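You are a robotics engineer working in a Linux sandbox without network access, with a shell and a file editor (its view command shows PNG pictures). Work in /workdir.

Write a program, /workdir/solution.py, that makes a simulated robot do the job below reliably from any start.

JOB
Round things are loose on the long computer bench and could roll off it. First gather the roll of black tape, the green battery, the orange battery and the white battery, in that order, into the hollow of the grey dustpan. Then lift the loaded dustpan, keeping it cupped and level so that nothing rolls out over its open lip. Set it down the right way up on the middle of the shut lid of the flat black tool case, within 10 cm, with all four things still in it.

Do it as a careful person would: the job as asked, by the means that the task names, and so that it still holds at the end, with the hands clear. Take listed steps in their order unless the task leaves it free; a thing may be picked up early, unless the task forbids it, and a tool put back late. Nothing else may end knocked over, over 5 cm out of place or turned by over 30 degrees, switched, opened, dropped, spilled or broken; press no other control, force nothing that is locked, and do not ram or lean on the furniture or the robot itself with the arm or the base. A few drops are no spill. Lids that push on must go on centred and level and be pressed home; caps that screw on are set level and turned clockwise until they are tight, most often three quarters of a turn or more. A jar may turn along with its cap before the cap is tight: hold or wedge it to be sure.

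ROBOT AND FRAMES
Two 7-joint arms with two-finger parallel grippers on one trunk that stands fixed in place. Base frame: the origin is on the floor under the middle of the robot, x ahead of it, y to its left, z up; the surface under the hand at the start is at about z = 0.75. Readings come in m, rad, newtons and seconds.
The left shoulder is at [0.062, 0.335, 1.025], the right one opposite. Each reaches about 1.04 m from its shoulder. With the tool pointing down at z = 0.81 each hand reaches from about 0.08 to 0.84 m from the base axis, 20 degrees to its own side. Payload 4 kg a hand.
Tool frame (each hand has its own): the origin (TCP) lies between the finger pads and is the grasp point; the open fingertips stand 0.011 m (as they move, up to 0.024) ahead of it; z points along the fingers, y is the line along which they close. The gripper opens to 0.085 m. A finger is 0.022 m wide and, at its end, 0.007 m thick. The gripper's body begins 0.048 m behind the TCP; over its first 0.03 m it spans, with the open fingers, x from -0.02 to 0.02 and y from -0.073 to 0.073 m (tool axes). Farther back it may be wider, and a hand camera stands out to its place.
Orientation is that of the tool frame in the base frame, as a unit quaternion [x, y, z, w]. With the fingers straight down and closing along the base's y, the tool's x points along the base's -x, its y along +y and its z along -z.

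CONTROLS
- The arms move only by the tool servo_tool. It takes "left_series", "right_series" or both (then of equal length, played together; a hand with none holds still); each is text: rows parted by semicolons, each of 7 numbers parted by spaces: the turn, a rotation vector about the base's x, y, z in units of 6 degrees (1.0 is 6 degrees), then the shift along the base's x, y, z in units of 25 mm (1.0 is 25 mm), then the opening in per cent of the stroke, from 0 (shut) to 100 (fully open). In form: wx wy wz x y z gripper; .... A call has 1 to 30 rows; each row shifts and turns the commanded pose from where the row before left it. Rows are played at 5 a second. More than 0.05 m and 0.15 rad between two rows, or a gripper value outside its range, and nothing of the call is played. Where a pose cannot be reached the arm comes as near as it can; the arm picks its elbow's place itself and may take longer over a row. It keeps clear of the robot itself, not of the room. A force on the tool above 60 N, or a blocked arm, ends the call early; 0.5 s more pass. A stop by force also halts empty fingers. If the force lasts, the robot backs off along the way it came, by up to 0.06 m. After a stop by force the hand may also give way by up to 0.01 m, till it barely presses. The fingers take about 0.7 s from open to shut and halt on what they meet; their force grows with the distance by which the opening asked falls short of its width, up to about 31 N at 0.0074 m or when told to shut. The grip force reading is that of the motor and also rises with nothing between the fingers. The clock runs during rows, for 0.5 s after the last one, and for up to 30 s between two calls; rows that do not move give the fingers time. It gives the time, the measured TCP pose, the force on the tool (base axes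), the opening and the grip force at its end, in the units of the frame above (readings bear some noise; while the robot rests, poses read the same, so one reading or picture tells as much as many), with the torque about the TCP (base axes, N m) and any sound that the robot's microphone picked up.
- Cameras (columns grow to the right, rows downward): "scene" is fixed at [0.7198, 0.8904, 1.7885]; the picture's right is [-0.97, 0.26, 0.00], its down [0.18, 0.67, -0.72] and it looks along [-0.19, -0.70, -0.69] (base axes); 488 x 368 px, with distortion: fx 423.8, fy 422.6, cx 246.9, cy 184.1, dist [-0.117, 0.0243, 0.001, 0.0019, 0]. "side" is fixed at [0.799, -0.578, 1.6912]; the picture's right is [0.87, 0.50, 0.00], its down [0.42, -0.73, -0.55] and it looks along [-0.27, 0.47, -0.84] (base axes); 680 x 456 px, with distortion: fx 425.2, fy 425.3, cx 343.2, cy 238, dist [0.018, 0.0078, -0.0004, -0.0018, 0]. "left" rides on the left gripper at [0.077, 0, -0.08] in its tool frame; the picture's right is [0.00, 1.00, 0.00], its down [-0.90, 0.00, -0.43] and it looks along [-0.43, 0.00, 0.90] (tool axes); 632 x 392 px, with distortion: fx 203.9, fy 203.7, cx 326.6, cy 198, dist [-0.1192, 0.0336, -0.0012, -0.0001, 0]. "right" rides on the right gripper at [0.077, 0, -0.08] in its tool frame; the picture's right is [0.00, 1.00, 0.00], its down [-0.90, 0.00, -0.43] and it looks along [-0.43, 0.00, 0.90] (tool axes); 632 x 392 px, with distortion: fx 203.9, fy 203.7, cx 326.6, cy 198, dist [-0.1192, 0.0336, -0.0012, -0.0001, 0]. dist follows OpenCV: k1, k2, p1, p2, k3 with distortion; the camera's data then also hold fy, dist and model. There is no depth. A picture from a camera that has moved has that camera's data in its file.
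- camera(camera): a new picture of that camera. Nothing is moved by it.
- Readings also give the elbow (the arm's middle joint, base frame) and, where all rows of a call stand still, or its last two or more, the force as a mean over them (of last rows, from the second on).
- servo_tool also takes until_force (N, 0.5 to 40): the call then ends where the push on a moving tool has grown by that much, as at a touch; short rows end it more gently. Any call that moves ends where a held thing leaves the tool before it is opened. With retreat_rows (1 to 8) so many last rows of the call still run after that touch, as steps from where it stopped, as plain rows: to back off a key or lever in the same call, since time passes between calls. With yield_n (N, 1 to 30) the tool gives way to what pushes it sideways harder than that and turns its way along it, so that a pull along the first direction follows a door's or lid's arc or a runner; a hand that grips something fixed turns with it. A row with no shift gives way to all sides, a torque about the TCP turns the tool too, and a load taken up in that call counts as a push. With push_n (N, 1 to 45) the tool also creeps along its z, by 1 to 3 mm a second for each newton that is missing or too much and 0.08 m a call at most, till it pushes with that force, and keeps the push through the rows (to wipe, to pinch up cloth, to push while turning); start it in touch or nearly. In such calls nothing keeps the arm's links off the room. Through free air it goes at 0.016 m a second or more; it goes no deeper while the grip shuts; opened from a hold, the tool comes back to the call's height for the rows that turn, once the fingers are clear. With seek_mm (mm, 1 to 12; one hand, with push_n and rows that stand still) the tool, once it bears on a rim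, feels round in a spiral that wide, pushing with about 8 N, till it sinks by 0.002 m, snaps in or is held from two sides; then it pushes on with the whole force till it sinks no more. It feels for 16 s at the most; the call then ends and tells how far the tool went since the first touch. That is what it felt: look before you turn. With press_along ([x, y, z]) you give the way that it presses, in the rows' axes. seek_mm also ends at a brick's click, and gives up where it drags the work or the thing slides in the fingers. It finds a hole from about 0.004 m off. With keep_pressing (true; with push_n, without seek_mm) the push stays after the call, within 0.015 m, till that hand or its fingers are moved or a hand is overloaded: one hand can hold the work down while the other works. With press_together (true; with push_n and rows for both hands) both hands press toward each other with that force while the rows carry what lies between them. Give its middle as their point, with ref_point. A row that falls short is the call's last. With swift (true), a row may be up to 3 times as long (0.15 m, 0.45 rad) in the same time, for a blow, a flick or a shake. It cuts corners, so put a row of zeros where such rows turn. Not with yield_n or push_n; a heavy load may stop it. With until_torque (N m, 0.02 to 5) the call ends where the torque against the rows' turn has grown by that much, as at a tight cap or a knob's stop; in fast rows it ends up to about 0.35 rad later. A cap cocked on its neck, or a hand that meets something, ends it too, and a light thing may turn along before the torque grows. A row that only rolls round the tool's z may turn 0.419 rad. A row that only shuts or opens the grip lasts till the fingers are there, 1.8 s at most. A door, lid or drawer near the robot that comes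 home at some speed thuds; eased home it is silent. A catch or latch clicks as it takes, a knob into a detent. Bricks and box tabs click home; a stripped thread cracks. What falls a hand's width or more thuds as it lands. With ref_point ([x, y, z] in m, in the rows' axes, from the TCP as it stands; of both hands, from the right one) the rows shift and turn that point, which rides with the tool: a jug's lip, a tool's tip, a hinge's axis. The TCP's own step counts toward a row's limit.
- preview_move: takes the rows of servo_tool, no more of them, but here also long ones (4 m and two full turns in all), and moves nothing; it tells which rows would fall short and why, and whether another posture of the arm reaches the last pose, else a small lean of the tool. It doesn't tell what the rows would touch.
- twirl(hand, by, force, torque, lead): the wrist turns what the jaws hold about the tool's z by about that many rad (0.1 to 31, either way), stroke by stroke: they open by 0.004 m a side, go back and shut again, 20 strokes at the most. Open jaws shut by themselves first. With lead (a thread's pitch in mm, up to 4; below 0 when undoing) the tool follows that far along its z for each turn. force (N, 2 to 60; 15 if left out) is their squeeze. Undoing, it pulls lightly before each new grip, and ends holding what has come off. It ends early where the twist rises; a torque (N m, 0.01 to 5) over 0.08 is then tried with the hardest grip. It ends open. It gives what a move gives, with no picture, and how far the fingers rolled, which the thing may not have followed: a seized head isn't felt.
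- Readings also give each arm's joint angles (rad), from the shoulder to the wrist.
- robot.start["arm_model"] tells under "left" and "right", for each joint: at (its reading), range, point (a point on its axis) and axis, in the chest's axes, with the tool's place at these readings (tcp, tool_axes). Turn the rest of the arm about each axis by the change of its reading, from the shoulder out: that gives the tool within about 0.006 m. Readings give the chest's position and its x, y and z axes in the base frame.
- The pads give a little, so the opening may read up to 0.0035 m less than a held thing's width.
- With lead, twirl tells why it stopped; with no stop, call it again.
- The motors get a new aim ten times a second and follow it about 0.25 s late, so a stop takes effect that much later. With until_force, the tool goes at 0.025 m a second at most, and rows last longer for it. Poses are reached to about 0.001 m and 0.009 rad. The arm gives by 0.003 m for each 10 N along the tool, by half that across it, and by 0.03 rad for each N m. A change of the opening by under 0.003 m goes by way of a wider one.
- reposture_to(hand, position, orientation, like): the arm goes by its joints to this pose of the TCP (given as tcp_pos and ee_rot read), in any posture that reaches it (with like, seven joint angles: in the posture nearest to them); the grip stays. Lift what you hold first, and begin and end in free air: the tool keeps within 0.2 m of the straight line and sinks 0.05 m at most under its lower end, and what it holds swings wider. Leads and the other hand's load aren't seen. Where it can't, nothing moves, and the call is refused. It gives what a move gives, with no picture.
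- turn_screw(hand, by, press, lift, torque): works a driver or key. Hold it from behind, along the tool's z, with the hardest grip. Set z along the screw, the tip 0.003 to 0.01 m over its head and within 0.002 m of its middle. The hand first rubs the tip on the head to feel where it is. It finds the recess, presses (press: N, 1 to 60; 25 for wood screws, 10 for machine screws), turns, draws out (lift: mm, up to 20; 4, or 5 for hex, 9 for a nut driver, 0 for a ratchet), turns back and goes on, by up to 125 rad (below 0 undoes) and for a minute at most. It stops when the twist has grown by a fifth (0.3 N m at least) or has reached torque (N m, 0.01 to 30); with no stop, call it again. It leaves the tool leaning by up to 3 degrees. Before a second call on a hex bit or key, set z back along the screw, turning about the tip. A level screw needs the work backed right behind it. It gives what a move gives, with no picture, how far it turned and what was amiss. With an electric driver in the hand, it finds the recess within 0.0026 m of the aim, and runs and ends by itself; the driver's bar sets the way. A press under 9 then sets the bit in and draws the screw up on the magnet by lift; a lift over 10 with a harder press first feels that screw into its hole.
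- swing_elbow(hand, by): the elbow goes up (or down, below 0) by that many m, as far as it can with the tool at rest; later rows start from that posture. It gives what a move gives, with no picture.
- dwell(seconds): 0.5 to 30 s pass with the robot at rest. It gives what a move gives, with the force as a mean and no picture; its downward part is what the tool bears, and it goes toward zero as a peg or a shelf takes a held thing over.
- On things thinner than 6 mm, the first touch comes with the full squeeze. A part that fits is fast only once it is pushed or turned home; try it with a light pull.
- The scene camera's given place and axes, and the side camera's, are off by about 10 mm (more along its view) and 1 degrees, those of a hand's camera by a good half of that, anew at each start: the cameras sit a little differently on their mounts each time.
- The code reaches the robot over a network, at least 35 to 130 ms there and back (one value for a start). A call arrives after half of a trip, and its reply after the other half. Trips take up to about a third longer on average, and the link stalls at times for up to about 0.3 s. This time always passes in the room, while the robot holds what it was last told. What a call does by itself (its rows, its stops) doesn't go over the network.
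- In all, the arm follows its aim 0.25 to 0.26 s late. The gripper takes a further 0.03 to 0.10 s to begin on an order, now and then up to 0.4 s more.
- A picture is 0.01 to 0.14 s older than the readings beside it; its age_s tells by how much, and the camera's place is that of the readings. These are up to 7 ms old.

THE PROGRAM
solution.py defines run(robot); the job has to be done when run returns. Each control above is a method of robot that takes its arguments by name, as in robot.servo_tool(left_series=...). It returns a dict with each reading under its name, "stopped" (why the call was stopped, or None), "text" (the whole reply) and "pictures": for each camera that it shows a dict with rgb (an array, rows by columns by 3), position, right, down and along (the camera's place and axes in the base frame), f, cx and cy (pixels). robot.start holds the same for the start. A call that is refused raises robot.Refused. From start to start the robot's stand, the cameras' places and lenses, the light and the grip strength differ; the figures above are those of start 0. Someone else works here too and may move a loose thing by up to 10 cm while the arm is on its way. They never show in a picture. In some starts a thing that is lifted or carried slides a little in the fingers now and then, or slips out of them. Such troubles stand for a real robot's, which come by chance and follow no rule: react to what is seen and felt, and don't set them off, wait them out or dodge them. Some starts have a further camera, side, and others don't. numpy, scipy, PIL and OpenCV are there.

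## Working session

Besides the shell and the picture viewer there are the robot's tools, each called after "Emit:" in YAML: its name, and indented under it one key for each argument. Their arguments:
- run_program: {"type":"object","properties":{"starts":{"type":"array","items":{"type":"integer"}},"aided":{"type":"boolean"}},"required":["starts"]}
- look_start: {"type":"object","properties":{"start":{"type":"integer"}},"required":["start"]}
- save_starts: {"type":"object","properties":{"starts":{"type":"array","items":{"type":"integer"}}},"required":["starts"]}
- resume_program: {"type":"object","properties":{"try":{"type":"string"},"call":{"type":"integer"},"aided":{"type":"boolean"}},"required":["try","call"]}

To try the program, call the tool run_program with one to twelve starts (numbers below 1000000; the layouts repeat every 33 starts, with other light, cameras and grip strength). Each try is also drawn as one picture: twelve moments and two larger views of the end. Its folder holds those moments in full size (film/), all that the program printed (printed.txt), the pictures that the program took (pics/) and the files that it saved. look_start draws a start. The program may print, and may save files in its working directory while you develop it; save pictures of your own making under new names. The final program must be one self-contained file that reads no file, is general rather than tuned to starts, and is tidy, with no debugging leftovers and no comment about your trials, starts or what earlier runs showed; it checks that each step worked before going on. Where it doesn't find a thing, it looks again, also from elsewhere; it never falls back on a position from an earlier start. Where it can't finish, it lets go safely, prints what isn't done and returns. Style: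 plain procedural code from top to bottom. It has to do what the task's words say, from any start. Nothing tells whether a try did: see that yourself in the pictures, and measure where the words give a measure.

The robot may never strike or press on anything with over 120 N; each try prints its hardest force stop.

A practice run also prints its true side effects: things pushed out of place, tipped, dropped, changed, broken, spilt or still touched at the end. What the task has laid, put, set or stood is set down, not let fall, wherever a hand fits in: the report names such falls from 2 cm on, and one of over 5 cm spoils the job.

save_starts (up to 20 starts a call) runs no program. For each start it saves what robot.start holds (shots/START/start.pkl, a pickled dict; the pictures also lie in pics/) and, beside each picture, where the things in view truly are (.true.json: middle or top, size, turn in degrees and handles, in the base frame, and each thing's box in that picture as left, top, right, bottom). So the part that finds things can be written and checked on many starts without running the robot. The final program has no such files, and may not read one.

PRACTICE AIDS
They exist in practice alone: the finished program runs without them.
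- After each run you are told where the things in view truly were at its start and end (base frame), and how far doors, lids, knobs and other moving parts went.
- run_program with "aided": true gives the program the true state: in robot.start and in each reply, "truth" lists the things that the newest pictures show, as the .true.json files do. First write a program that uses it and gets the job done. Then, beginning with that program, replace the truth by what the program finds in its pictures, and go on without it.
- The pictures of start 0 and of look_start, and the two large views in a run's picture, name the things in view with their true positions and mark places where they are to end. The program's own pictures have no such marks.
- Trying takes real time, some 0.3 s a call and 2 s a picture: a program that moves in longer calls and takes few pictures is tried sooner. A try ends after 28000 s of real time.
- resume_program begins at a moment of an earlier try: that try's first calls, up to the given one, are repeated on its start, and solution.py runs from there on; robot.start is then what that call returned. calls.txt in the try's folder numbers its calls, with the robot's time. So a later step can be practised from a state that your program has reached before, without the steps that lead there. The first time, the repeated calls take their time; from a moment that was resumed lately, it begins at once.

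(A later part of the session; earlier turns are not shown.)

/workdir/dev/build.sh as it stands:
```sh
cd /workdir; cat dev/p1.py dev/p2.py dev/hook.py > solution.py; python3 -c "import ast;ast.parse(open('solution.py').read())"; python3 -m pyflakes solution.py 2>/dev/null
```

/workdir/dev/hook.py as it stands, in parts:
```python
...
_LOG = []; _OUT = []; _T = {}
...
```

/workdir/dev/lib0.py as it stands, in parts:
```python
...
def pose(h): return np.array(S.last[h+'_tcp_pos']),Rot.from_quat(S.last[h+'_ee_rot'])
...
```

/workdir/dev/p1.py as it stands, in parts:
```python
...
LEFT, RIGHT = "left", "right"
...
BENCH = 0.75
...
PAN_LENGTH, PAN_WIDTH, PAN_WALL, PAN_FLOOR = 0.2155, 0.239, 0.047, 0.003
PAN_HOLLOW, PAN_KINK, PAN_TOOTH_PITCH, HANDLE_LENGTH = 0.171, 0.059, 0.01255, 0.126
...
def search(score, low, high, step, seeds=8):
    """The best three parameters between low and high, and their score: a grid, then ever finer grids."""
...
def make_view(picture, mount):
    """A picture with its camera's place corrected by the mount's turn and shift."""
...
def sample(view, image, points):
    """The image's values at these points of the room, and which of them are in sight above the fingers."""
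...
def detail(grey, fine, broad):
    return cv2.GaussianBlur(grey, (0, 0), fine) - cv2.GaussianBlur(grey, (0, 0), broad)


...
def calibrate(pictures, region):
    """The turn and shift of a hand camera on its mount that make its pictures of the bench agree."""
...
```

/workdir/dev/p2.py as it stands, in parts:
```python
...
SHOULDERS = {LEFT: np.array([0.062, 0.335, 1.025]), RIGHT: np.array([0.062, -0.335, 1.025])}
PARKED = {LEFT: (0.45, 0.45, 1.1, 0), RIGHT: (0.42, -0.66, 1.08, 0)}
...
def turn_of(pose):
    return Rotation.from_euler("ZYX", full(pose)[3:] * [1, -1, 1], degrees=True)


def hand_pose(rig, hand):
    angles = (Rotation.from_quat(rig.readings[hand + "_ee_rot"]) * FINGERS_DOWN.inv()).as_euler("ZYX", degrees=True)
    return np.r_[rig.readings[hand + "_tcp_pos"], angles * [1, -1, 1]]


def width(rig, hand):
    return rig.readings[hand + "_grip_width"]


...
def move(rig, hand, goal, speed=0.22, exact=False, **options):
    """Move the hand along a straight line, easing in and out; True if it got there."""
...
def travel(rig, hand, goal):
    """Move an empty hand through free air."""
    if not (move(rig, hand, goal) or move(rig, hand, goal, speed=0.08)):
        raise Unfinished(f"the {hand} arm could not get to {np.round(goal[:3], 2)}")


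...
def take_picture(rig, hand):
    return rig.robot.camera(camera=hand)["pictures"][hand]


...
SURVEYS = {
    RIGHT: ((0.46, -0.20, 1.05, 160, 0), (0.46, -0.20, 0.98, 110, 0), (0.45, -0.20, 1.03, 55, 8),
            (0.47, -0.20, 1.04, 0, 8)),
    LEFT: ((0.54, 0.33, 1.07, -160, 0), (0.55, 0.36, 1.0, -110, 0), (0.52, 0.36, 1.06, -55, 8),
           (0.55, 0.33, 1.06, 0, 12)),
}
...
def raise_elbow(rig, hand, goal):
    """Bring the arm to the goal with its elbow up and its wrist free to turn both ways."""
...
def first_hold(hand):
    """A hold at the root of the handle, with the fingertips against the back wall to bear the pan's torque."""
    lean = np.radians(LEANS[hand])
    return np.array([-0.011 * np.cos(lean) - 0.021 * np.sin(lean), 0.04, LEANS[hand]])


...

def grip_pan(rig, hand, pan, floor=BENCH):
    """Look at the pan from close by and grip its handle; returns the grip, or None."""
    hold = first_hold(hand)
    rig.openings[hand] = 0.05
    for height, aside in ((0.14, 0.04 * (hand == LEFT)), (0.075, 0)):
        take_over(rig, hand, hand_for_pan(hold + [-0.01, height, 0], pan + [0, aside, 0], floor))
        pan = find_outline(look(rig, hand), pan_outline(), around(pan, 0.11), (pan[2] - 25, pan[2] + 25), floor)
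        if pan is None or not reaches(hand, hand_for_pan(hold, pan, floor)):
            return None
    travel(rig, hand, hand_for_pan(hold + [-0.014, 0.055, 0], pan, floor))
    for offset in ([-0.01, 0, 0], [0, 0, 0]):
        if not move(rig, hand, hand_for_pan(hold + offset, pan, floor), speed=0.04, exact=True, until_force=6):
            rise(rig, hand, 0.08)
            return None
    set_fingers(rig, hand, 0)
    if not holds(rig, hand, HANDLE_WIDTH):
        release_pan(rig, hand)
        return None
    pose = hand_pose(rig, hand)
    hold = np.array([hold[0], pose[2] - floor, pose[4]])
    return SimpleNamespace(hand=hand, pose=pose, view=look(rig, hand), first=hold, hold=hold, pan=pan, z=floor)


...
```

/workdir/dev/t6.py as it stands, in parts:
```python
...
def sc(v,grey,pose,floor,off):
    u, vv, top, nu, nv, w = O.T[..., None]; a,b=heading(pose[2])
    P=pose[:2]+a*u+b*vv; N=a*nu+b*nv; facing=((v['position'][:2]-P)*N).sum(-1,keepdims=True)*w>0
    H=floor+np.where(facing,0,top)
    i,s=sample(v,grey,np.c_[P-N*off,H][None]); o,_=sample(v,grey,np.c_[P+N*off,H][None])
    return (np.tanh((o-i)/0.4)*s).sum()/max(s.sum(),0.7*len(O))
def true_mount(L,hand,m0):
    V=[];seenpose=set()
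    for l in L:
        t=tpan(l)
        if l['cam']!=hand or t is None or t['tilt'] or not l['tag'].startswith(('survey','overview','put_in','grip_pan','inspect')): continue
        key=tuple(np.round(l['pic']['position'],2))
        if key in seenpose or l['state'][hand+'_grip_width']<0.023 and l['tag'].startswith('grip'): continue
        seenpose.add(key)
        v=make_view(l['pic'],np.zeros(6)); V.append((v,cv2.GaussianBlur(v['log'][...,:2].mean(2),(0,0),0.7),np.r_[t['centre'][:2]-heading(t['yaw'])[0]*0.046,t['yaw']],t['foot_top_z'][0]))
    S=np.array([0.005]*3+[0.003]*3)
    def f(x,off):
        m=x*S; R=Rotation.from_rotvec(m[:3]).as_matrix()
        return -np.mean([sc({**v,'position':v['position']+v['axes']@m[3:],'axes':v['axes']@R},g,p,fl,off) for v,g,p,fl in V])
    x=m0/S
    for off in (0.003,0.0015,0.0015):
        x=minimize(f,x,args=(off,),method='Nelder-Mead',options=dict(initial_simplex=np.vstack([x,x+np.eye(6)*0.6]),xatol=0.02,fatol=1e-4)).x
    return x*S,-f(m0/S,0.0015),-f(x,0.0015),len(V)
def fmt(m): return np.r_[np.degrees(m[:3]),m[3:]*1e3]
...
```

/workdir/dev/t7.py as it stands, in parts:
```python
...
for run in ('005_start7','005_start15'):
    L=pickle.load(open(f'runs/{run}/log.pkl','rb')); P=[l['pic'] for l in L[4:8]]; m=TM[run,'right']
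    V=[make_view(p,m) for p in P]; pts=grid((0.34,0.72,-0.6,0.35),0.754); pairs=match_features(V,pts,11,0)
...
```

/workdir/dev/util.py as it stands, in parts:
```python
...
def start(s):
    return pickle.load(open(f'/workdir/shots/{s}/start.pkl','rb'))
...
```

View /workdir/dev/a.png

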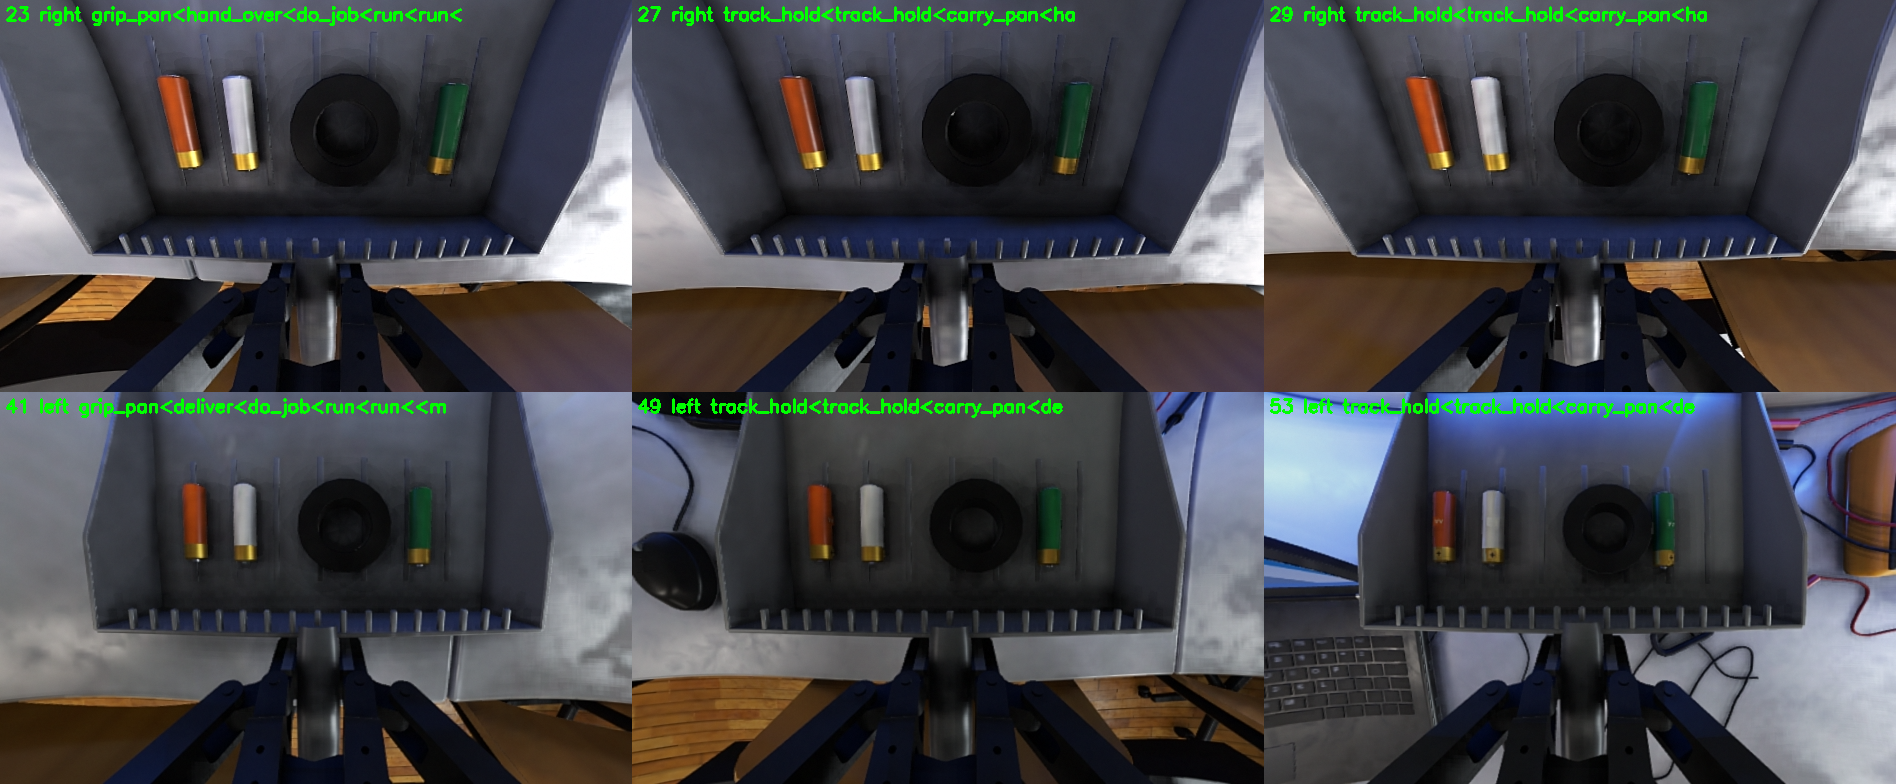

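```bash
cd /workdir && cat > dev/t8.py <<'EOF'
# test of the hold tracker on logged pictures
import sys,pickle,time; sys.path.insert(0,'dev')
exec(open('dev/p1.py').read()); exec(open('dev/p2.py').read())
np.set_printoptions(precision=1,suppress=True,linewidth=200)
def tpan(l):
    for t in l['truth'] or []:
        if t['name']=='dustpan' and 'centre' in t: return t
def ttilt(t):
    h=t['foot_top_z'][1]-t['foot_top_z'][0]; a=np.degrees(np.arcsin((h-0.064)/0.3415))
    return a*(1 if t['handles'][0][2]-t['centre'][2]<0.017 else -1)
def marks():
    half=PAN_WIDTH/2-0.002; M=[]
    for u in np.arange(0.012,0.17,0.004):
        top=np.interp(u,(PAN_KINK,PAN_LENGTH),(PAN_WALL,0))
        section=[(v,PAN_FLOOR) for v in np.arange(half-0.008,half,0.0007)]+[(half,z) for z in np.arange(PAN_FLOOR,top,0.001)]+[(v,top) for v in np.arange(half,half+0.006,0.0005)]
        M+=[(u,s*v,z) for v,z in section for s in (-1,1)]
    M+=[(u,s*v,PAN_WALL) for u in np.arange(0.001,0.016,0.002) for v in np.arange(0.03,0.11,0.001) for s in (-1,1)]
    return np.array(M)
MK=marks(); print(len(MK))
def mark_places(pose,holds_):
    marks=MK
    u, z, lean = marks[:, 0] - holds_[:, :1], marks[:, 2] - holds_[:, 1:2], np.radians(holds_[:, 2:])
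    local = [u * np.cos(lean) + z * np.sin(lean), marks[:, 1] + 0 * u, z * np.cos(lean) - u * np.sin(lean)]
    return pose[:3] + np.stack(local, -1) @ turn_of(pose).as_matrix().T
def edges(view):
    g=cv2.GaussianBlur(view['log'].mean(2),(0,0),1.0)
    gy,gx=np.gradient(g)
    return np.tanh(np.hypot(gx,gy)/0.04)
def track(grip,view):
    E0,E1=edges(grip.view),edges(view)
    P0=mark_places(grip.pose,grip.first[None]); cache={}
    def score(holds_,scale):
        s=max(4*scale,1.0)
        if s not in cache:
            (e,),(seen,)=sample(grip.view,detail(E0,s,4*s+4),P0); cache[s]=e,seen,detail(E1,s,4*s+4)
        e,seen,now=cache[s]
        v=sample(grip.view,now,mark_places(grip.pose,holds_))[0][:,seen]
        return v@e[seen]/(np.linalg.norm(v,axis=1)*np.linalg.norm(e[seen])+1e-6)
    return search(score,grip.first-[0.009,0.006,2],grip.first+[0.009,0.015,18],(0.003,0.003,2),3)
for run in sys.argv[1:]:
    L=pickle.load(open(f'runs/{run}/log.pkl','rb'))
    for i,l in enumerate(L):
        hand=l['cam']; rig=SimpleNamespace(readings=l['state']); pose=hand_pose(rig,hand)
        if l['tag'].startswith('grip_pan') and l['state'][hand+'_grip_width']<0.03:
            first=first_hold(hand); first=np.array([first[0],pose[2]-BENCH,pose[4]])
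            grip=SimpleNamespace(pose=pose,first=first,view=make_view(l['pic'],l['mount']))
        elif l['tag'].startswith('track'):
            t0=time.time(); h,v=track(grip,make_view(l['pic'],l['mount'])); t=tpan(l)
            print(run,i,hand,(h-grip.first)*[1e3,1e3,1],round(v,2),'true lean',round(pose[4]-ttilt(t)-grip.first[2],1),round(time.time()-t0,1),flush=True)
EOF
python3 dev/t8.py 005_start9 005_start2 005_start7
```

```text
5904
005_start9 24 right [-0.5  0.4 -0.3] 0.77 true lean -0.2 1.0
005_start9 25 right [-0.5  0.4 -0.3] 0.78 true lean -0.1 1.0
005_start9 26 right [-0.5  0.4 -0.2] 0.77 true lean -0.0 0.9
005_start9 27 right [-0.4  0.5 -0.3] 0.76 true lean -0.1 0.8
005_start9 28 right [-0.6  0.5 -0.3] 0.71 true lean -0.1 0.8
005_start9 29 right [-1.8  0.5 -0.3] 0.7 true lean -0.2 0.9
005_start9 30 right [-0.8 -0.1  0.2] 0.68 true lean -0.4 0.7
005_start9 31 right [-3.6 -0.2  0.1] 0.66 true lean -0.4 0.8
005_start9 32 right [-1.1  0.5 -0.6] 0.69 true lean -0.1 0.8
005_start9 33 right [-0.   0.2 -2.2] 0.69 true lean -2.5 0.8
005_start9 34 right [-0.2 -3.1 -5.8] 0.5 true lean -10.6 0.8
005_start9 35 right [ 2.2 -4.9 -5.8] 0.38 true lean -12.6 0.8
005_start9 36 right [ 3.8 -4.7  8.2] 0.09 true lean -15.8 0.7
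005_start9 42 left [ 0.  -0.1  0. ] 0.91 true lean -0.1 0.8
005_start9 43 left [ 0.  -0.1  0. ] 0.92 true lean -0.1 0.8
005_start9 44 left [0. 0. 0.] 0.91 true lean -0.1 0.9
005_start9 45 left [ 0.  -0.1  0.1] 0.9 true lean -0.0 0.8
005_start9 46 left [ 0.  -0.1  0.1] 0.9 true lean 0.0 0.8
005_start9 47 left [ 0.  -0.1  0.1] 0.89 true lean 0.1 0.9
005_start9 49 left [ 0.  -0.1  0.1] 0.85 true lean 0.0 0.8
005_start9 50 left [ 0.2 -0.2  0.1] 0.81 true lean 0.1 0.9
005_start9 51 left [0.  0.  0.1] 0.79 true lean 0.1 0.8
005_start9 52 left [ 0.1 -0.2  0.2] 0.73 true lean 0.1 0.9
005_start9 53 left [-0.2 -0.3  4. ] 0.7 true lean 3.6 0.9
005_start9 54 left [-0.2 -0.4  3.6] 0.7 true lean 3.3 0.8
005_start2 25 left [ 0.   0.1 -0.1] 0.94 true lean 0.1 0.8
005_start2 26 left [ 0.   0.1 -0.1] 0.94 true lean -0.3 0.8
005_start2 27 left [-0.1  0.2 -0.1] 0.91 true lean -0.0 0.8
005_start2 28 left [-0.2  0.2  0. ] 0.91 true lean 0.1 0.8
005_start2 29 left [-0.3  0.1  0.1] 0.81 true lean -0.1 0.8
005_start2 30 left [-0.3  0.1  0.1] 0.83 true lean -0.1 0.9
005_start2 31 left [-0.3  0.   0.2] 0.84 true lean 0.1 0.8
005_start2 33 left [0.1 0.  0.2] 0.79 true lean 0.3 0.9
005_start2 34 left [0.  0.  0.2] 0.81 true lean 0.1 0.8
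005_start2 35 left [0.  0.2 0.1] 0.74 true lean 0.0 0.8
005_start2 36 left [-0.   0.   0.3] 0.75 true lean -0.0 0.8
005_start2 37 left [-0.4 -0.1  0.4] 0.73 true lean 0.2 0.8
005_start2 38 left [-0.4 -0.2  0.5] 0.78 true lean 0.1 0.9
005_start7 25 left [ 0.  -0.1  0.1] 0.92 true lean -0.3 0.9
005_start7 26 left [0. 0. 0.] 0.92 true lean -0.2 0.9
005_start7 27 left [0.1 0.  0. ] 0.89 true lean 0.1 0.9
005_start7 28 left [0.  0.  0.1] 0.88 true lean -0.0 0.8
005_start7 29 left [0.  0.1 0. ] 0.88 true lean 0.0 0.9
005_start7 30 left [-0.1  0.2  0. ] 0.86 true lean -0.0 0.8
005_start7 31 left [0.  0.  0.1] 0.89 true lean -0.1 0.8
005_start7 33 left [0.  0.  0.2] 0.83 true lean 0.1 0.8
005_start7 34 left [ 0.  -0.1  0.3] 0.83 true lean 0.1 0.8
005_start7 35 left [0.  0.  0.3] 0.82 true lean 0.2 0.8
005_start7 36 left [ 0.1 -0.1  0.4] 0.82 true lean 0.1 0.8
005_start7 37 left [0.  0.  0.3] 0.78 true lean 0.0 0.8
005_start7 38 left [-0.1 -0.1  0.4] 0.8 true lean 0.1 0.9
```

```bash
cd /workdir && python3 - <<'EOF'
import pickle
L=pickle.load(open('runs/005_start9/log.pkl','rb'))
for t in L[7]['truth']: print(t)
print(L[7]['pic'].keys())
EOF
cat shots/0/pics/*right.true.json 2>/dev/null | head -c 1500; ls shots/0 shots/0/pics
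```

```text
{'name': 'insulating tape', 'centre': [0.43, 0.0, 0.759], 'size': [0.056, 0.056, 0.019], 'yaw': -90.0, 'tilt': 0, 'foot_top_z': [0.75, 0.769]}
{'name': 'dustpan', 'top': [0.48, -0.391, 0.755], 'size': [0.143, 0.202], 'yaw': 0.0}
{'name': 'green cell', 'centre': [0.406, -0.165, 0.757], 'size': [0.014, 0.014, 0.05], 'yaw': -10.0, 'tilt': 90, 'foot_top_z': [0.748, 0.766]}
{'name': 'orange cell', 'centre': [0.521, -0.054, 0.757], 'size': [0.014, 0.014, 0.05], 'yaw': -20.0, 'tilt': 90, 'foot_top_z': [0.748, 0.766]}
{'name': 'white cell', 'centre': [0.533, -0.162, 0.757], 'size': [0.014, 0.014, 0.05], 'yaw': 30.0, 'tilt': 90, 'foot_top_z': [0.748, 0.766]}
{'name': 'dustpan', 'centre': [0.442, -0.391, 0.782], 'size': [0.343, 0.245, 0.064], 'yaw': 0.0, 'tilt': 0, 'foot_top_z': [0.75, 0.814], 'handles': [[0.323, -0.392, 0.799]]}
{'name': 'tool case lid', 'centre': [0.792, 0.315, 0.811], 'handles': [[0.674, 0.309, 0.802]], 'moves': 'turns', 'axis': [-0.05, 1.0, 0.0], 'pivot': [0.904, 0.321, 0.793], 'now': -0.0, 'shut_open': [0.0, 100.0]}
{'name': 'mouse', 'centre': [0.482, 0.401, 0.768], 'size': [0.062, 0.108, 0.036], 'yaw': -78.0, 'tilt': 0, 'foot_top_z': [0.75, 0.786]}
{'name': 'mouse cord', 'centre': [0.623, 0.439, 0.753], 'corners': [[0.657, 0.497, 0.752], [0.622, 0.525, 0.762], [0.537, 0.413, 0.756], [0.609, 0.391, 0.751]], 'top_z': 0.762}
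{'name': 'thin data cable', 'centre': [0.531, 0.178, 0.752], 'corners': [[0.644, 0.196, 0.753], [0.445, 0.287, 0.752], [0.403, 0.199, 0.752], [0.605, 0.081, 0.752]], 'top_z': 0.755}
{'name': 'strap buckle', 'centre': [0.642, 0.188, 0.757], 'size': [0.096, 0.055, 0.013], 'yaw': -66.0, 'tilt': 5, 'foot_top_z': [0.747, 0.767]}
{'name': 'red test lead', 'centre': [0.678, -0.127, 0.757], 'corners': [[0.75, -0.212, 0.793], [0.711, -0.003, 0.755], [0.631, -0.072, 0.752], [0.691, -0.221, 0.757]], 'top_z': 0.793}
{'name': 'monitor', 'centre': [0.781, -0.402, 0.942], 'size': [0.498, 0.201, 0.385], 'yaw': -95.0, 'tilt': 0, 'foot_top_z': [0.75, 1.135]}
{'name': 'black meter probe', 'centre': [0.695, -0.254, 0.757], 'size': [0.113, 0.015, 0.015], 'yaw': 145.0, 'tilt': 15, 'foot_top_z': [0.746, 0.767]}
{'name': 'black tool case', 'centre': [0.779, 0.314, 0.771], 'size': [0.205, 0.252, 0.042], 'yaw': -87.0, 'tilt': 0, 'foot_top_z': [0.75, 0.792], 'handles': [[0.658, 0.308, 0.772]]}
{'name': 'cable plug', 'centre': [0.457, 0.108, 0.754], 'size': [0.04, 0.016, 0.009], 'yaw': -55.0, 'tilt': 0, 'foot_top_z': [0.75, 0.759]}
dict_keys(['position', 'right', 'down', 'along', 'f', 'cx', 'cy', 'fy', 'dist', 'model', 'age_s', 'rgb'])
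{"time_s": 0.0, "things": [{"name": "insulating tape", "centre": [0.43, 0.0, 0.759], "size": [0.056, 0.056, 0.019], "yaw": -90.0, "tilt": 0, "foot_top_z": [0.75, 0.769], "box": [426, 149, 454, 175]}, {"name": "dustpan", "top": [0.48, -0.39, 0.755], "size": [0.143, 0.202], "yaw": 0.0}, {"name": "green cell", "centre": [0.406, -0.165, 0.757], "size": [0.014, 0.014, 0.05], "yaw": -10.0, "tilt": 90, "foot_top_z": [0.748, 0.766], "box": [357, 144, 382, 155]}, {"name": "orange cell", "centre": [0.521, -0.054, 0.757], "size": [0.014, 0.014, 0.05], "yaw": -20.0, "tilt": 90, "foot_top_z": [0.748, 0.766], "box": [401, 192, 421, 203]}, {"name": "white cell", "centre": [0.533, -0.162, 0.757], "size": [0.014, 0.014, 0.05], "yaw": 30.0, "tilt": 90, "foot_top_z": [0.748, 0.766], "box": [356, 196, 377, 209]}, {"name": "dustpan", "centre": [0.442, -0.391, 0.782], "size": [0.343, 0.245, 0.064], "yaw": 0.0, "tilt": 0, "foot_top_z": [0.75, 0.814], "handles": [[0.323, -0.392, 0.799]], "box": [202, 79, 323, 229]}, {"name": "tool case lid", "centre": [0.792, 0.315, 0.811], "handles": [[0.674, 0.309, 0.802]], "moves": "turns", "axis": [-0.05, 1.0, 0.0], "pivot": [0.904, 0.321, 0.793], "now": -0.0, "shut_open": [0.0, 100.0], "box": [475, 251, 575, 314]}, {"name": "cable plug", "centre": [0.456, 0.108, 0.754], "size": [0.04, 0.016, 0.009], "yaw": -55.0, "tilt": 0, "foot_top_z": [0.75, 0.759], "box": [470, 165, 487, 179]}, {"name": "thin data cable", "centre": [0.531, 0.178, 0.752], "corners": [[0.644,shots/0:
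pics
start.pkl

shots/0/pics:
000_left.json
000_left.png
000_left.true.json
000_right.json
000_right.png
000_right.true.json
000_scene.json
000_scene.png
000_scene.true.json
000_side.json
000_side.png
000_side.true.json
```

```bash
cd /workdir && cat > dev/e4.py <<'EOF'

def spot_pose(S, yaw, lean_x, lean_y, d):
    """hand looking at S; the wrist is displaced towards +x by lean_x degrees and towards +y by lean_y degrees"""
    R = Rotation.from_euler('yx', [lean_x, -lean_y], degrees=True) * Rotation.from_euler('z', yaw, degrees=True)
    a = R.as_euler('ZYX', degrees=True) * [1, -1, 1]
    return np.r_[np.r_[S, BENCH] + R.apply([0, 0, d]), a]
def shots(rig, hand, S, tag, sgn, rev=False):
    P = [(160, 0, 0, .30), (160, -18, 0, .25), (120, 0, -18, .25), (90, 12, 0, .24), (90, -18, 10, .27), (50, 0, 15, .25), (0, 10, 0, .22), (0, -20, 0, .28), (0, -5, -18, .25), (-50, -5, 0, .3)]
    for k, (yaw, lx, ly, d) in list(enumerate(P))[::-1 if rev else 1]:
        pose = spot_pose(S, sgn * yaw, lx, sgn * ly, d)
        move(rig, hand, pose); take_picture(rig, hand); _LOG[-1]['tag'] = f'{tag}{k}'
def do_job(rig):
    t = [t for t in rig.robot.start['truth'] if t['name'] == 'dustpan' and 'centre' in t][0]
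    pan = np.r_[t['centre'][0] - 0.046, t['centre'][1], 0]
    raise_elbow(rig, LEFT, SURVEYS[LEFT][0])
    shots(rig, LEFT, (0.53, 0.36), 'A', -1)
    travel(rig, LEFT, PARKED[LEFT])
    raise_elbow(rig, RIGHT, SURVEYS[RIGHT][0])
    shots(rig, RIGHT, (0.49, -0.2), 'A', 1)
    shots(rig, RIGHT, (0.49, -0.05), 'B', 1, True)
    for p in [(0.05, 0, 0.25, 140, 0), (0.05, 0, 0.2, 70, 0), (0.05, 0, 0.2, 0, 0), (0, 0, 0.13, 0, 15), (0.05, 0, 0.2, -70, 0)]:
        move(rig, RIGHT, np.r_[pan[:2] + p[:2], BENCH + p[2], p[3:]]); take_picture(rig, RIGHT); _LOG[-1]['tag'] = 'ref'
    travel(rig, RIGHT, PARKED[RIGHT])
    shots(rig, LEFT, (0.49, 0.05), 'B', -1, True)
    for p in [(0.03, 0.1, 0.22, -140, 0), (0.03, 0.08, 0.2, -70, 15), (0.0, 0.08, 0.2, 0, 15), (-0.02, 0.03, 0.13, 0, 20), (0.0, 0.1, 0.2, 60, 0)]:
        move(rig, LEFT, np.r_[pan[:2] + p[:2], BENCH + p[2], p[3:]]); take_picture(rig, LEFT); _LOG[-1]['tag'] = 'ref'
EOF
cat dev/p1.py dev/p2.py dev/hook.py dev/e4.py > solution.py && python3 - <<'EOF'
exec(open('/workdir/solution.py').read())
P = [(160, 0, 0, .30), (160, -18, 0, .25), (120, 0, -18, .25), (90, 12, 0, .24), (90, -18, 10, .27), (50, 0, 15, .25), (0, 10, 0, .22), (0, -20, 0, .28), (0, -5, -18, .25), (-50, -5, 0, .3)]
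for hand,S,sgn in ((LEFT,(0.53,0.36),-1),(LEFT,(0.49,0.05),-1),(RIGHT,(0.49,-0.2),1),(RIGHT,(0.49,-0.05),1)):
    for yaw,lx,ly,d in P:
        p=spot_pose(S,sgn*yaw,lx,sgn*ly,d); w=p[:3]+turn_of(p).apply([0,0,0.31]); print(hand,p.round(2),w.round(2),round(np.linalg.norm(w-SHOULDERS[hand]),2))
EOF
```

```text
left [   0.53    0.36    1.05 -160.     -0.      0.  ] [0.53 0.36 1.36] 0.58
left [   0.45    0.36    0.99 -159.06  -16.88    6.34] [0.36 0.36 1.28] 0.39
left [   0.53    0.44    0.99 -121.26   15.52    9.23] [0.53 0.53 1.28] 0.57
left [  0.58   0.36   0.98 -90.    -0.   -12.  ] [0.64 0.36 1.29] 0.64
left [  0.45   0.32   1.   -90.   -10.    18.  ] [0.35 0.26 1.29] 0.4
left [  0.53   0.3    0.99 -49.02 -11.44   9.77] [0.53 0.22 1.29] 0.55
left [  0.57   0.36   0.97   0.   -10.     0.  ] [0.62 0.36 1.27] 0.61
left [ 0.43  0.36  1.01  0.   20.    0.  ] [0.33 0.36 1.3 ] 0.39
left [  0.51   0.44   0.99   1.55   4.75 -18.06] [0.48 0.53 1.28] 0.53
left [ 0.5   0.36  1.05 50.11  3.21 -3.83] [0.48 0.36 1.36] 0.53
left [   0.49    0.05    1.05 -160.     -0.      0.  ] [0.49 0.05 1.36] 0.61
left [   0.41    0.05    0.99 -159.06  -16.88    6.34] [0.32 0.05 1.28] 0.46
left [   0.49    0.13    0.99 -121.26   15.52    9.23] [0.49 0.22 1.28] 0.51
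left [  0.54   0.05   0.98 -90.    -0.   -12.  ] [0.6  0.05 1.29] 0.67
left [  0.41   0.01   1.   -90.   -10.    18.  ] [ 0.31 -0.05  1.29] 0.53
left [  0.49  -0.01   0.99 -49.02 -11.44   9.77] [ 0.49 -0.09  1.29] 0.66
left [  0.53   0.05   0.97   0.   -10.     0.  ] [0.58 0.05 1.27] 0.64
left [ 0.39  0.05  1.01  0.   20.    0.  ] [0.29 0.05 1.3 ] 0.46
left [  0.47   0.13   0.99   1.55   4.75 -18.06] [0.44 0.22 1.28] 0.47
left [ 0.46  0.05  1.05 50.11  3.21 -3.83] [0.44 0.05 1.36] 0.58
right [  0.49  -0.2    1.05 160.    -0.     0.  ] [ 0.49 -0.2   1.36] 0.56
right [  0.41  -0.2    0.99 159.06 -16.88  -6.34] [ 0.32 -0.2   1.28] 0.39
right [  0.49  -0.28   0.99 121.26  15.52  -9.23] [ 0.49 -0.37  1.28] 0.5
right [ 0.54 -0.2   0.98 90.   -0.   12.  ] [ 0.6  -0.2   1.29] 0.62
right [  0.41  -0.16   1.    90.   -10.   -18.  ] [ 0.31 -0.1   1.29] 0.43
right [  0.49  -0.14   0.99  49.02 -11.44  -9.77] [ 0.49 -0.06  1.29] 0.58
right [  0.53  -0.2    0.97   0.   -10.     0.  ] [ 0.58 -0.2   1.27] 0.59
right [ 0.39 -0.2   1.01  0.   20.    0.  ] [ 0.29 -0.2   1.3 ] 0.38
right [ 0.47 -0.28  0.99 -1.55  4.75 18.06] [ 0.44 -0.37  1.28] 0.46
right [  0.46  -0.2    1.05 -50.11   3.21   3.83] [ 0.44 -0.2   1.36] 0.52
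right [  0.49  -0.05   1.05 160.    -0.     0.  ] [ 0.49 -0.05  1.36] 0.61
right [  0.41  -0.05   0.99 159.06 -16.88  -6.34] [ 0.32 -0.05  1.28] 0.46
right [  0.49  -0.13   0.99 121.26  15.52  -9.23] [ 0.49 -0.22  1.28] 0.51
right [ 0.54 -0.05  0.98 90.   -0.   12.  ] [ 0.6  -0.05  1.29] 0.67
right [  0.41  -0.01   1.    90.   -10.   -18.  ] [0.31 0.05 1.29] 0.53
right [  0.49   0.01   0.99  49.02 -11.44  -9.77] [0.49 0.09 1.29] 0.66
right [  0.53  -0.05   0.97   0.   -10.     0.  ] [ 0.58 -0.05  1.27] 0.64
right [ 0.39 -0.05  1.01  0.   20.    0.  ] [ 0.29 -0.05  1.3 ] 0.46
right [ 0.47 -0.13  0.99 -1.55  4.75 18.06] [ 0.44 -0.22  1.28] 0.47
right [  0.46  -0.05   1.05 -50.11   3.21   3.83] [ 0.44 -0.05  1.36] 0.58
```

Emit:
run_program:
  starts: [1,4,10,8,11,15]
  aided: true

```text
start 1: the program ran to its end; ended at 136 s after 106 calls; force stops 0; side effects: none; picture: runs/006_start1/film.png
truly, at the start (base frame, m): insulating tape middle [0.43, 0.1, 0.759], turned -90.0 degrees; dustpan top [0.48, -0.291, 0.755], turned 0.0 degrees; green cell middle [0.406, -0.065, 0.757], turned -10.0 degrees; orange cell middle [0.521, 0.046, 0.757], turned -20.0 degrees; white cell middle [0.533, -0.062, 0.757], turned 30.0 degrees; dustpan middle [0.442, -0.291, 0.782], turned 0.0 degrees; tool case lid middle [0.792, 0.415, 0.811], turned to -0.0 degrees (shut 0.0, open 100.0); cable plug middle [0.457, 0.208, 0.754], turned -55.0 degrees; thin data cable middle [0.531, 0.278, 0.752]; monitor middle [0.781, -0.302, 0.942], turned -95.0 degrees; red meter probe middle [0.679, 0.144, 0.757], turned 125.0 degrees; strap buckle middle [0.642, 0.288, 0.757], turned -66.0 degrees; red test lead middle [0.678, -0.027, 0.757]; black meter probe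 middle [0.695, -0.154, 0.757], turned 145.0 degrees
truly, at the end (base frame, m): insulating tape middle [0.43, 0.1, 0.759], turned -90.0 degrees; dustpan top [0.48, -0.291, 0.755], turned 0.0 degrees; green cell middle [0.406, -0.065, 0.757], turned -10.0 degrees; orange cell middle [0.521, 0.046, 0.757], turned -20.0 degrees; white cell middle [0.533, -0.062, 0.757], turned 30.0 degrees; dustpan middle [0.442, -0.291, 0.782], turned 0.0 degrees; tool case lid middle [0.792, 0.415, 0.811], turned to -0.0 degrees (shut 0.0, open 100.0); black meter probe middle [0.695, -0.154, 0.757], turned 145.0 degrees; monitor middle [0.781, -0.302, 0.942], turned -95.0 degrees; red test lead middle [0.678, -0.027, 0.757]; monitor power button middle [0.707, -0.515, 0.841], slid to -0.0 (shut 0.0, open 0.003); spare mains lead middle [0.583, -0.897, 0.754]
truly, parts that move: tool case lid turns from 0 (shut) to 100 (open) degrees: -0 at the start, -0 to -0 on the way, -0 at the end; far yellow multimeter dial dial turns from 0 (shut) to 120 (open) degrees: 0 at the start, 0 to 0 on the way, 0 at the end; near yellow multimeter dial dial turns from 0 (shut) to 120 (open) degrees: 0 at the start, 0 to 0 on the way, 0 at the end; monitor power button slides from 0 (shut) to 3 (open) mm: -0 at the start, -0 to -0 on the way, -0 at the end
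Not done: the black tape is not known to be in the dustpan.
Not done: the green battery is not known to be in the dustpan.
Not done: the orange battery is not known to be in the dustpan.
Not done: the white battery is not known to be in the dustpan.
Not done: the dustpan is not on the tool case.

start 4: the program ran to its end; ended at 136 s after 106 calls; force stops 0; side effects: none; picture: runs/006_start4/film.png
truly, at the start (base frame, m): insulating tape middle [0.43, 0.1, 0.759], turned -90.0 degrees; dustpan top [0.48, -0.29, 0.755], turned 0.0 degrees; green cell middle [0.406, -0.065, 0.757], turned -10.0 degrees; orange cell middle [0.521, 0.046, 0.757], turned -20.0 degrees; white cell middle [0.533, -0.062, 0.757], turned 30.0 degrees; dustpan middle [0.442, -0.291, 0.782], turned 0.0 degrees; tool case lid middle [0.792, 0.415, 0.811], turned to -0.0 degrees (shut 0.0, open 100.0); cable plug middle [0.456, 0.208, 0.754], turned -55.0 degrees; thin data cable middle [0.531, 0.278, 0.752]; strap buckle middle [0.642, 0.288, 0.757], turned -66.0 degrees; red meter probe middle [0.679, 0.144, 0.757], turned 125.0 degrees; red test lead middle [0.678, -0.027, 0.757]; power bank middle [0.786, 0.194, 0.762], turned -85.0 degrees; blue card reader middle [0.78, 0.278, 0.77], turned -87.0 degrees; monitor middle [0.781, -0.302, 0.942], turned -95.0 degrees; near yellow multimeter dial dial middle [0.792, 0.028, 0.793], turned to 0.0 degrees (shut 0.0, open 120.0)
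truly, at the end (base frame, m): insulating tape middle [0.43, 0.1, 0.759], turned -90.0 degrees; dustpan top [0.48, -0.29, 0.755], turned 0.0 degrees; green cell middle [0.406, -0.065, 0.757], turned -10.0 degrees; orange cell middle [0.521, 0.046, 0.757], turned -20.0 degrees; white cell middle [0.533, -0.062, 0.757], turned 30.0 degrees; dustpan middle [0.442, -0.291, 0.782], turned 0.0 degrees; tool case lid middle [0.792, 0.415, 0.811], turned to -0.0 degrees (shut 0.0, open 100.0); black meter probe middle [0.695, -0.154, 0.757], turned 145.0 degrees; monitor middle [0.781, -0.302, 0.942], turned -95.0 degrees; red test lead middle [0.678, -0.027, 0.757]; monitor power button middle [0.708, -0.514, 0.841], slid to -0.0 (shut 0.0, open 0.003); spare mains lead middle [0.583, -0.897, 0.754]
truly, parts that move: tool case lid turns from 0 (shut) to 100 (open) degrees: -0 at the start, -0 to -0 on the way, -0 at the end; near yellow multimeter dial dial turns from 0 (shut) to 120 (open) degrees: 0 at the start, 0 to 0 on the way, 0 at the end; far yellow multimeter dial dial turns from 0 (shut) to 120 (open) degrees: 0 at the start, 0 to 0 on the way, 0 at the end; monitor power button slides from 0 (shut) to 3 (open) mm: -0 at the start, -0 to -0 on the way, -0 at the end
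Not done: the black tape is not known to be in the dustpan.
Not done: the green battery is not known to be in the dustpan.
Not done: the orange battery is not known to be in the dustpan.
Not done: the white battery is not known to be in the dustpan.
Not done: the dustpan is not on the tool case.

start 10: the program ran to its end; ended at 144 s after 106 calls; force stops 0; side effects: none; picture: runs/006_start10/film.png
truly, at the start (base frame, m): insulating tape middle [0.43, 0.1, 0.759], turned -90.0 degrees; dustpan top [0.48, -0.291, 0.755], turned 0.0 degrees; green cell middle [0.406, -0.065, 0.757], turned -10.0 degrees; orange cell middle [0.521, 0.046, 0.757], turned -20.0 degrees; white cell middle [0.533, -0.062, 0.757], turned 30.0 degrees; dustpan middle [0.442, -0.291, 0.782], turned 0.0 degrees; tool case lid middle [0.792, 0.415, 0.811], turned to -0.0 degrees (shut 0.0, open 100.0); monitor middle [0.781, -0.302, 0.942], turned -95.0 degrees; cable plug middle [0.457, 0.208, 0.754], turned -55.0 degrees; thin data cable middle [0.531, 0.278, 0.752]; strap buckle middle [0.642, 0.288, 0.757], turned -66.0 degrees; black meter probe middle [0.695, -0.154, 0.757], turned 145.0 degrees; red meter probe middle [0.679, 0.144, 0.757], turned 125.0 degrees; monitor cord middle [0.86, -0.26, 0.864]; red test lead middle [0.678, -0.027, 0.757]
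truly, at the end (base frame, m): insulating tape middle [0.43, 0.1, 0.759], turned -90.0 degrees; dustpan top [0.48, -0.291, 0.755], turned 0.0 degrees; green cell middle [0.406, -0.065, 0.757], turned -10.0 degrees; orange cell middle [0.521, 0.046, 0.757], turned -20.0 degrees; white cell middle [0.533, -0.062, 0.757], turned 30.0 degrees; dustpan middle [0.442, -0.291, 0.782], turned 0.0 degrees; tool case lid middle [0.792, 0.415, 0.811], turned to -0.0 degrees (shut 0.0, open 100.0); black meter probe middle [0.695, -0.154, 0.757], turned 145.0 degrees; monitor middle [0.781, -0.302, 0.942], turned -95.0 degrees; red test lead middle [0.678, -0.027, 0.757]; monitor power button middle [0.707, -0.515, 0.841], slid to -0.0 (shut 0.0, open 0.003); spare mains lead middle [0.583, -0.897, 0.754]
truly, parts that move: tool case lid turns from 0 (shut) to 100 (open) degrees: -0 at the start, -0 to -0 on the way, -0 at the end; far yellow multimeter dial dial turns from 0 (shut) to 120 (open) degrees: 0 at the start, 0 to 0 on the way, 0 at the end; near yellow multimeter dial dial turns from 0 (shut) to 120 (open) degrees: 0 at the start, 0 to 0 on the way, 0 at the end; monitor power button slides from 0 (shut) to 3 (open) mm: -0 at the start, -0 to -0 on the way, -0 at the end
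Not done: the black tape is not known to be in the dustpan.
Not done: the green battery is not known to be in the dustpan.
Not done: the orange battery is not known to be in the dustpan.
Not done: the white battery is not known to be in the dustpan.
Not done: the dustpan is not on the tool case.

start 8: the program ran to its end; ended at 147 s after 106 calls; force stops 0; side effects: none; picture: runs/006_start8/film.png
truly, at the start (base frame, m): insulating tape middle [0.43, 0.05, 0.759], turned -90.0 degrees; dustpan top [0.48, -0.341, 0.755], turned 0.0 degrees; green cell middle [0.406, -0.115, 0.757], turned -10.0 degrees; orange cell middle [0.521, -0.004, 0.757], turned -20.0 degrees; white cell middle [0.533, -0.112, 0.757], turned 30.0 degrees; dustpan middle [0.442, -0.341, 0.782], turned 0.0 degrees; tool case lid middle [0.792, 0.365, 0.811], turned to -0.0 degrees (shut 0.0, open 100.0); monitor middle [0.781, -0.352, 0.942], turned -95.0 degrees; cable plug middle [0.457, 0.158, 0.754], turned -55.0 degrees; black meter probe middle [0.695, -0.204, 0.757], turned 145.0 degrees; thin data cable middle [0.531, 0.228, 0.752]; red test lead middle [0.678, -0.077, 0.757]; strap buckle middle [0.642, 0.238, 0.757], turned -66.0 degrees; monitor cord middle [0.86, -0.31, 0.864]
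truly, at the end (base frame, m): insulating tape middle [0.43, 0.05, 0.759], turned -90.0 degrees; dustpan top [0.48, -0.341, 0.755], turned 0.0 degrees; green cell middle [0.406, -0.115, 0.757], turned -10.0 degrees; orange cell middle [0.521, -0.004, 0.757], turned -20.0 degrees; white cell middle [0.533, -0.112, 0.757], turned 30.0 degrees; dustpan middle [0.442, -0.341, 0.782], turned 0.0 degrees; tool case lid middle [0.792, 0.365, 0.811], turned to -0.0 degrees (shut 0.0, open 100.0); black meter probe middle [0.695, -0.204, 0.757], turned 145.0 degrees; monitor middle [0.781, -0.352, 0.942], turned -95.0 degrees; red test lead middle [0.678, -0.077, 0.757]; monitor power button middle [0.707, -0.565, 0.841], slid to -0.0 (shut 0.0, open 0.003)
truly, parts that move: tool case lid turns from 0 (shut) to 100 (open) degrees: -0 at the start, -0 to -0 on the way, -0 at the end; far yellow multimeter dial dial turns from 0 (shut) to 120 (open) degrees: 0 at the start, 0 to 0 on the way, 0 at the end; near yellow multimeter dial dial turns from 0 (shut) to 120 (open) degrees: 0 at the start, 0 to 0 on the way, 0 at the end; monitor power button slides from 0 (shut) to 3 (open) mm: -0 at the start, -0 to -0 on the way, -0 at the end
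Not done: the black tape is not known to be in the dustpan.
Not done: the green battery is not known to be in the dustpan.
Not done: the orange battery is not known to be in the dustpan.
Not done: the white battery is not known to be in the dustpan.
Not done: the dustpan is not on the tool case.

start 11: the program ran to its end; ended at 142 s after 106 calls; force stops 0; side effects: none; picture: runs/006_start11/film.png
truly, at the start (base frame, m): insulating tape middle [0.43, 0.05, 0.759], turned -90.0 degrees; dustpan top [0.48, -0.341, 0.755], turned 0.0 degrees; green cell middle [0.406, -0.115, 0.757], turned -10.0 degrees; orange cell middle [0.521, -0.004, 0.757], turned -20.0 degrees; white cell middle [0.533, -0.112, 0.757], turned 30.0 degrees; dustpan middle [0.442, -0.341, 0.782], turned 0.0 degrees; tool case lid middle [0.792, 0.365, 0.811], turned to -0.0 degrees (shut 0.0, open 100.0); monitor middle [0.781, -0.352, 0.942], turned -95.0 degrees; cable plug middle [0.457, 0.158, 0.754], turned -55.0 degrees; thin data cable middle [0.531, 0.228, 0.752]; black meter probe middle [0.695, -0.204, 0.757], turned 145.0 degrees; strap buckle middle [0.642, 0.238, 0.757], turned -66.0 degrees; red test lead middle [0.678, -0.077, 0.757]; red meter probe middle [0.679, 0.094, 0.757], turned 125.0 degrees
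truly, at the end (base frame, m): insulating tape middle [0.43, 0.05, 0.759], turned -90.0 degrees; dustpan top [0.48, -0.341, 0.755], turned 0.0 degrees; green cell middle [0.406, -0.115, 0.757], turned -10.0 degrees; orange cell middle [0.521, -0.004, 0.757], turned -20.0 degrees; white cell middle [0.533, -0.112, 0.757], turned 30.0 degrees; dustpan middle [0.442, -0.341, 0.782], turned 0.0 degrees; tool case lid middle [0.792, 0.365, 0.811], turned to -0.0 degrees (shut 0.0, open 100.0); black meter probe middle [0.695, -0.204, 0.757], turned 145.0 degrees; monitor middle [0.781, -0.352, 0.942], turned -95.0 degrees; red test lead middle [0.678, -0.077, 0.757]; monitor power button middle [0.707, -0.565, 0.841], slid to -0.0 (shut 0.0, open 0.003); far yellow multimeter dial dial middle [0.805, -0.142, 0.793], turned to 0.0 degrees (shut 0.0, open 120.0)
truly, parts that move: tool case lid turns from 0 (shut) to 100 (open) degrees: -0 at the start, -0 to -0 on the way, -0 at the end; far yellow multimeter dial dial turns from 0 (shut) to 120 (open) degrees: 0 at the start, 0 to 0 on the way, 0 at the end; near yellow multimeter dial dial turns from 0 (shut) to 120 (open) degrees: 0 at the start, 0 to 0 on the way, 0 at the end; monitor power button slides from 0 (shut) to 3 (open) mm: -0 at the start, -0 to -0 on the way, -0 at the end
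Not done: the black tape is not known to be in the dustpan.
Not done: the green battery is not known to be in the dustpan.
Not done: the orange battery is not known to be in the dustpan.
Not done: the white battery is not known to be in the dustpan.
Not done: the dustpan is not on the tool case.

start 15: the program ran to its end; ended at 148 s after 106 calls; force stops 0; side effects: none; picture: runs/006_start15/film.png
truly, at the start (base frame, m): insulating tape middle [0.43, 0.0, 0.759], turned -90.0 degrees; dustpan top [0.48, -0.391, 0.755], turned 0.0 degrees; green cell middle [0.406, -0.165, 0.757], turned -10.0 degrees; orange cell middle [0.521, -0.054, 0.757], turned -20.0 degrees; white cell middle [0.533, -0.162, 0.757], turned 30.0 degrees; dustpan middle [0.442, -0.391, 0.782], turned 0.0 degrees; tool case lid middle [0.792, 0.315, 0.811], turned to -0.0 degrees (shut 0.0, open 100.0); monitor middle [0.781, -0.402, 0.942], turned -95.0 degrees; cable plug middle [0.457, 0.108, 0.754], turned -55.0 degrees; thin data cable middle [0.531, 0.178, 0.752]; black meter probe middle [0.695, -0.254, 0.757], turned 145.0 degrees; strap buckle middle [0.642, 0.188, 0.757], turned -66.0 degrees; monitor cord middle [0.86, -0.36, 0.864]; red meter probe middle [0.679, 0.044, 0.757], turned 125.0 degrees; red test lead middle [0.678, -0.127, 0.757]; black test lead middle [0.812, -0.27, 0.762]
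truly, at the end (base frame, m): insulating tape middle [0.43, 0.0, 0.759], turned -90.0 degrees; dustpan top [0.48, -0.391, 0.755], turned 0.0 degrees; green cell middle [0.406, -0.165, 0.757], turned -10.0 degrees; orange cell middle [0.521, -0.054, 0.757], turned -20.0 degrees; white cell middle [0.533, -0.162, 0.757], turned 30.0 degrees; dustpan middle [0.442, -0.391, 0.782], turned 0.0 degrees; tool case lid middle [0.792, 0.315, 0.811], turned to -0.0 degrees (shut 0.0, open 100.0); black meter probe middle [0.695, -0.254, 0.757], turned 145.0 degrees; monitor middle [0.781, -0.402, 0.942], turned -95.0 degrees; red test lead middle [0.678, -0.127, 0.757]
truly, parts that move: tool case lid turns from 0 (shut) to 100 (open) degrees: -0 at the start, -0 to -0 on the way, -0 at the end; big laptop lid turns from 0 (shut) to 135 (open) degrees: 113 at the start, 113 to 113 on the way, 113 at the end; far yellow multimeter dial dial turns from 0 (shut) to 120 (open) degrees: 0 at the start, 0 to 0 on the way, 0 at the end; near yellow multimeter dial dial turns from 0 (shut) to 120 (open) degrees: 0 at the start, 0 to 0 on the way, 0 at the end; monitor power button slides from 0 (shut) to 3 (open) mm: -0 at the start, -0 to -0 on the way, -0 at the end
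Not done: the black tape is not known to be in the dustpan.
Not done: the green battery is not known to be in the dustpan.
Not done: the orange battery is not known to be in the dustpan.
Not done: the white battery is not known to be in the dustpan.
Not done: the dustpan is not on the tool case.
```

```bash
cd /workdir && sh dev/build.sh && cat > dev/t9.py <<'EOF'
import sys,pickle,time; sys.path.insert(0,'dev')
from t6 import *
R={}
for run in sys.argv[1:]:
    L=pickle.load(open(f'runs/{run}/log.pkl','rb'))
    t=[tpan(l) for l in L if tpan(l)][0]; pan0=np.r_[t['centre'][0]-0.046,t['centre'][1],0.5]
    for hand in ('left','right'):
        P=[l for l in L if l['cam']==hand]
        m0=calibrate([l['pic'] for l in P if l['tag'][0]=='B'],(0.34,0.72,-0.4,0.35))
        V=[]
        for l in P:
            if l['tag'][0]=='A' and hand=='left': continue
            v=make_view(l['pic'],np.zeros(6)); V.append((v,cv2.GaussianBlur(v['log'][...,:2].mean(2),(0,0),0.7)))
        S=np.array([0.005]*3+[0.003]*3)
        def f(x,off):
            m=x[:6]*S; Rm=Rotation.from_rotvec(m[:3]).as_matrix(); p=pan0+x[6:]*[0.001,0.001,0.3]
            return -np.mean([sc({**v,'position':v['position']+v['axes']@m[3:],'axes':v['axes']@Rm},g,p,BENCH,off) for v,g in V])+0.001*(x[6:]**2).sum()
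        x=np.r_[m0/S,0,0,0]; a=-f(x,0.0012)
        for off in (0.003,0.0012):
            x=minimize(f,x,args=(off,),method='Powell',options=dict(xtol=0.02,ftol=1e-4)).x
        m=x[:6]*S; R[run,hand]=m
        print(run,hand,'calB',fmt(m0),'ref',fmt(m),'diff',fmt(m0-m),'pan',x[6:]*[1,1,0.3],round(a,2),round(-f(x,0.0012),2),flush=True)
        pickle.dump(R,open(f'dev/ref_{sys.argv[1]}.pkl','wb'))
EOF
(python3 dev/t9.py 006_start1 006_start4 006_start10 > dev/o1.txt 2>&1 &  python3 dev/t9.py 006_start8 006_start11 006_start15 > dev/o2.txt 2>&1; wait); cat dev/o1.txt dev/o2.txt; grep -c False runs/006*/log.txt; grep REAL -i runs/006*/log.txt
```

```text
python3.13: can't open file '/workdir/dev/t9.py': [Errno 2] No such file or directory
python3.13: can't open file '/workdir/dev/t9.py': [Errno 2] No such file or directory
runs/006_start1/log.txt:0
runs/006_start10/log.txt:0
runs/006_start11/log.txt:0
runs/006_start15/log.txt:2
runs/006_start4/log.txt:0
runs/006_start8/log.txt:0
runs/006_start1/log.txt:real 220
runs/006_start10/log.txt:real 250
runs/006_start11/log.txt:real 245
runs/006_start15/log.txt:real 250
runs/006_start4/log.txt:real 222
runs/006_start8/log.txt:real 250
```

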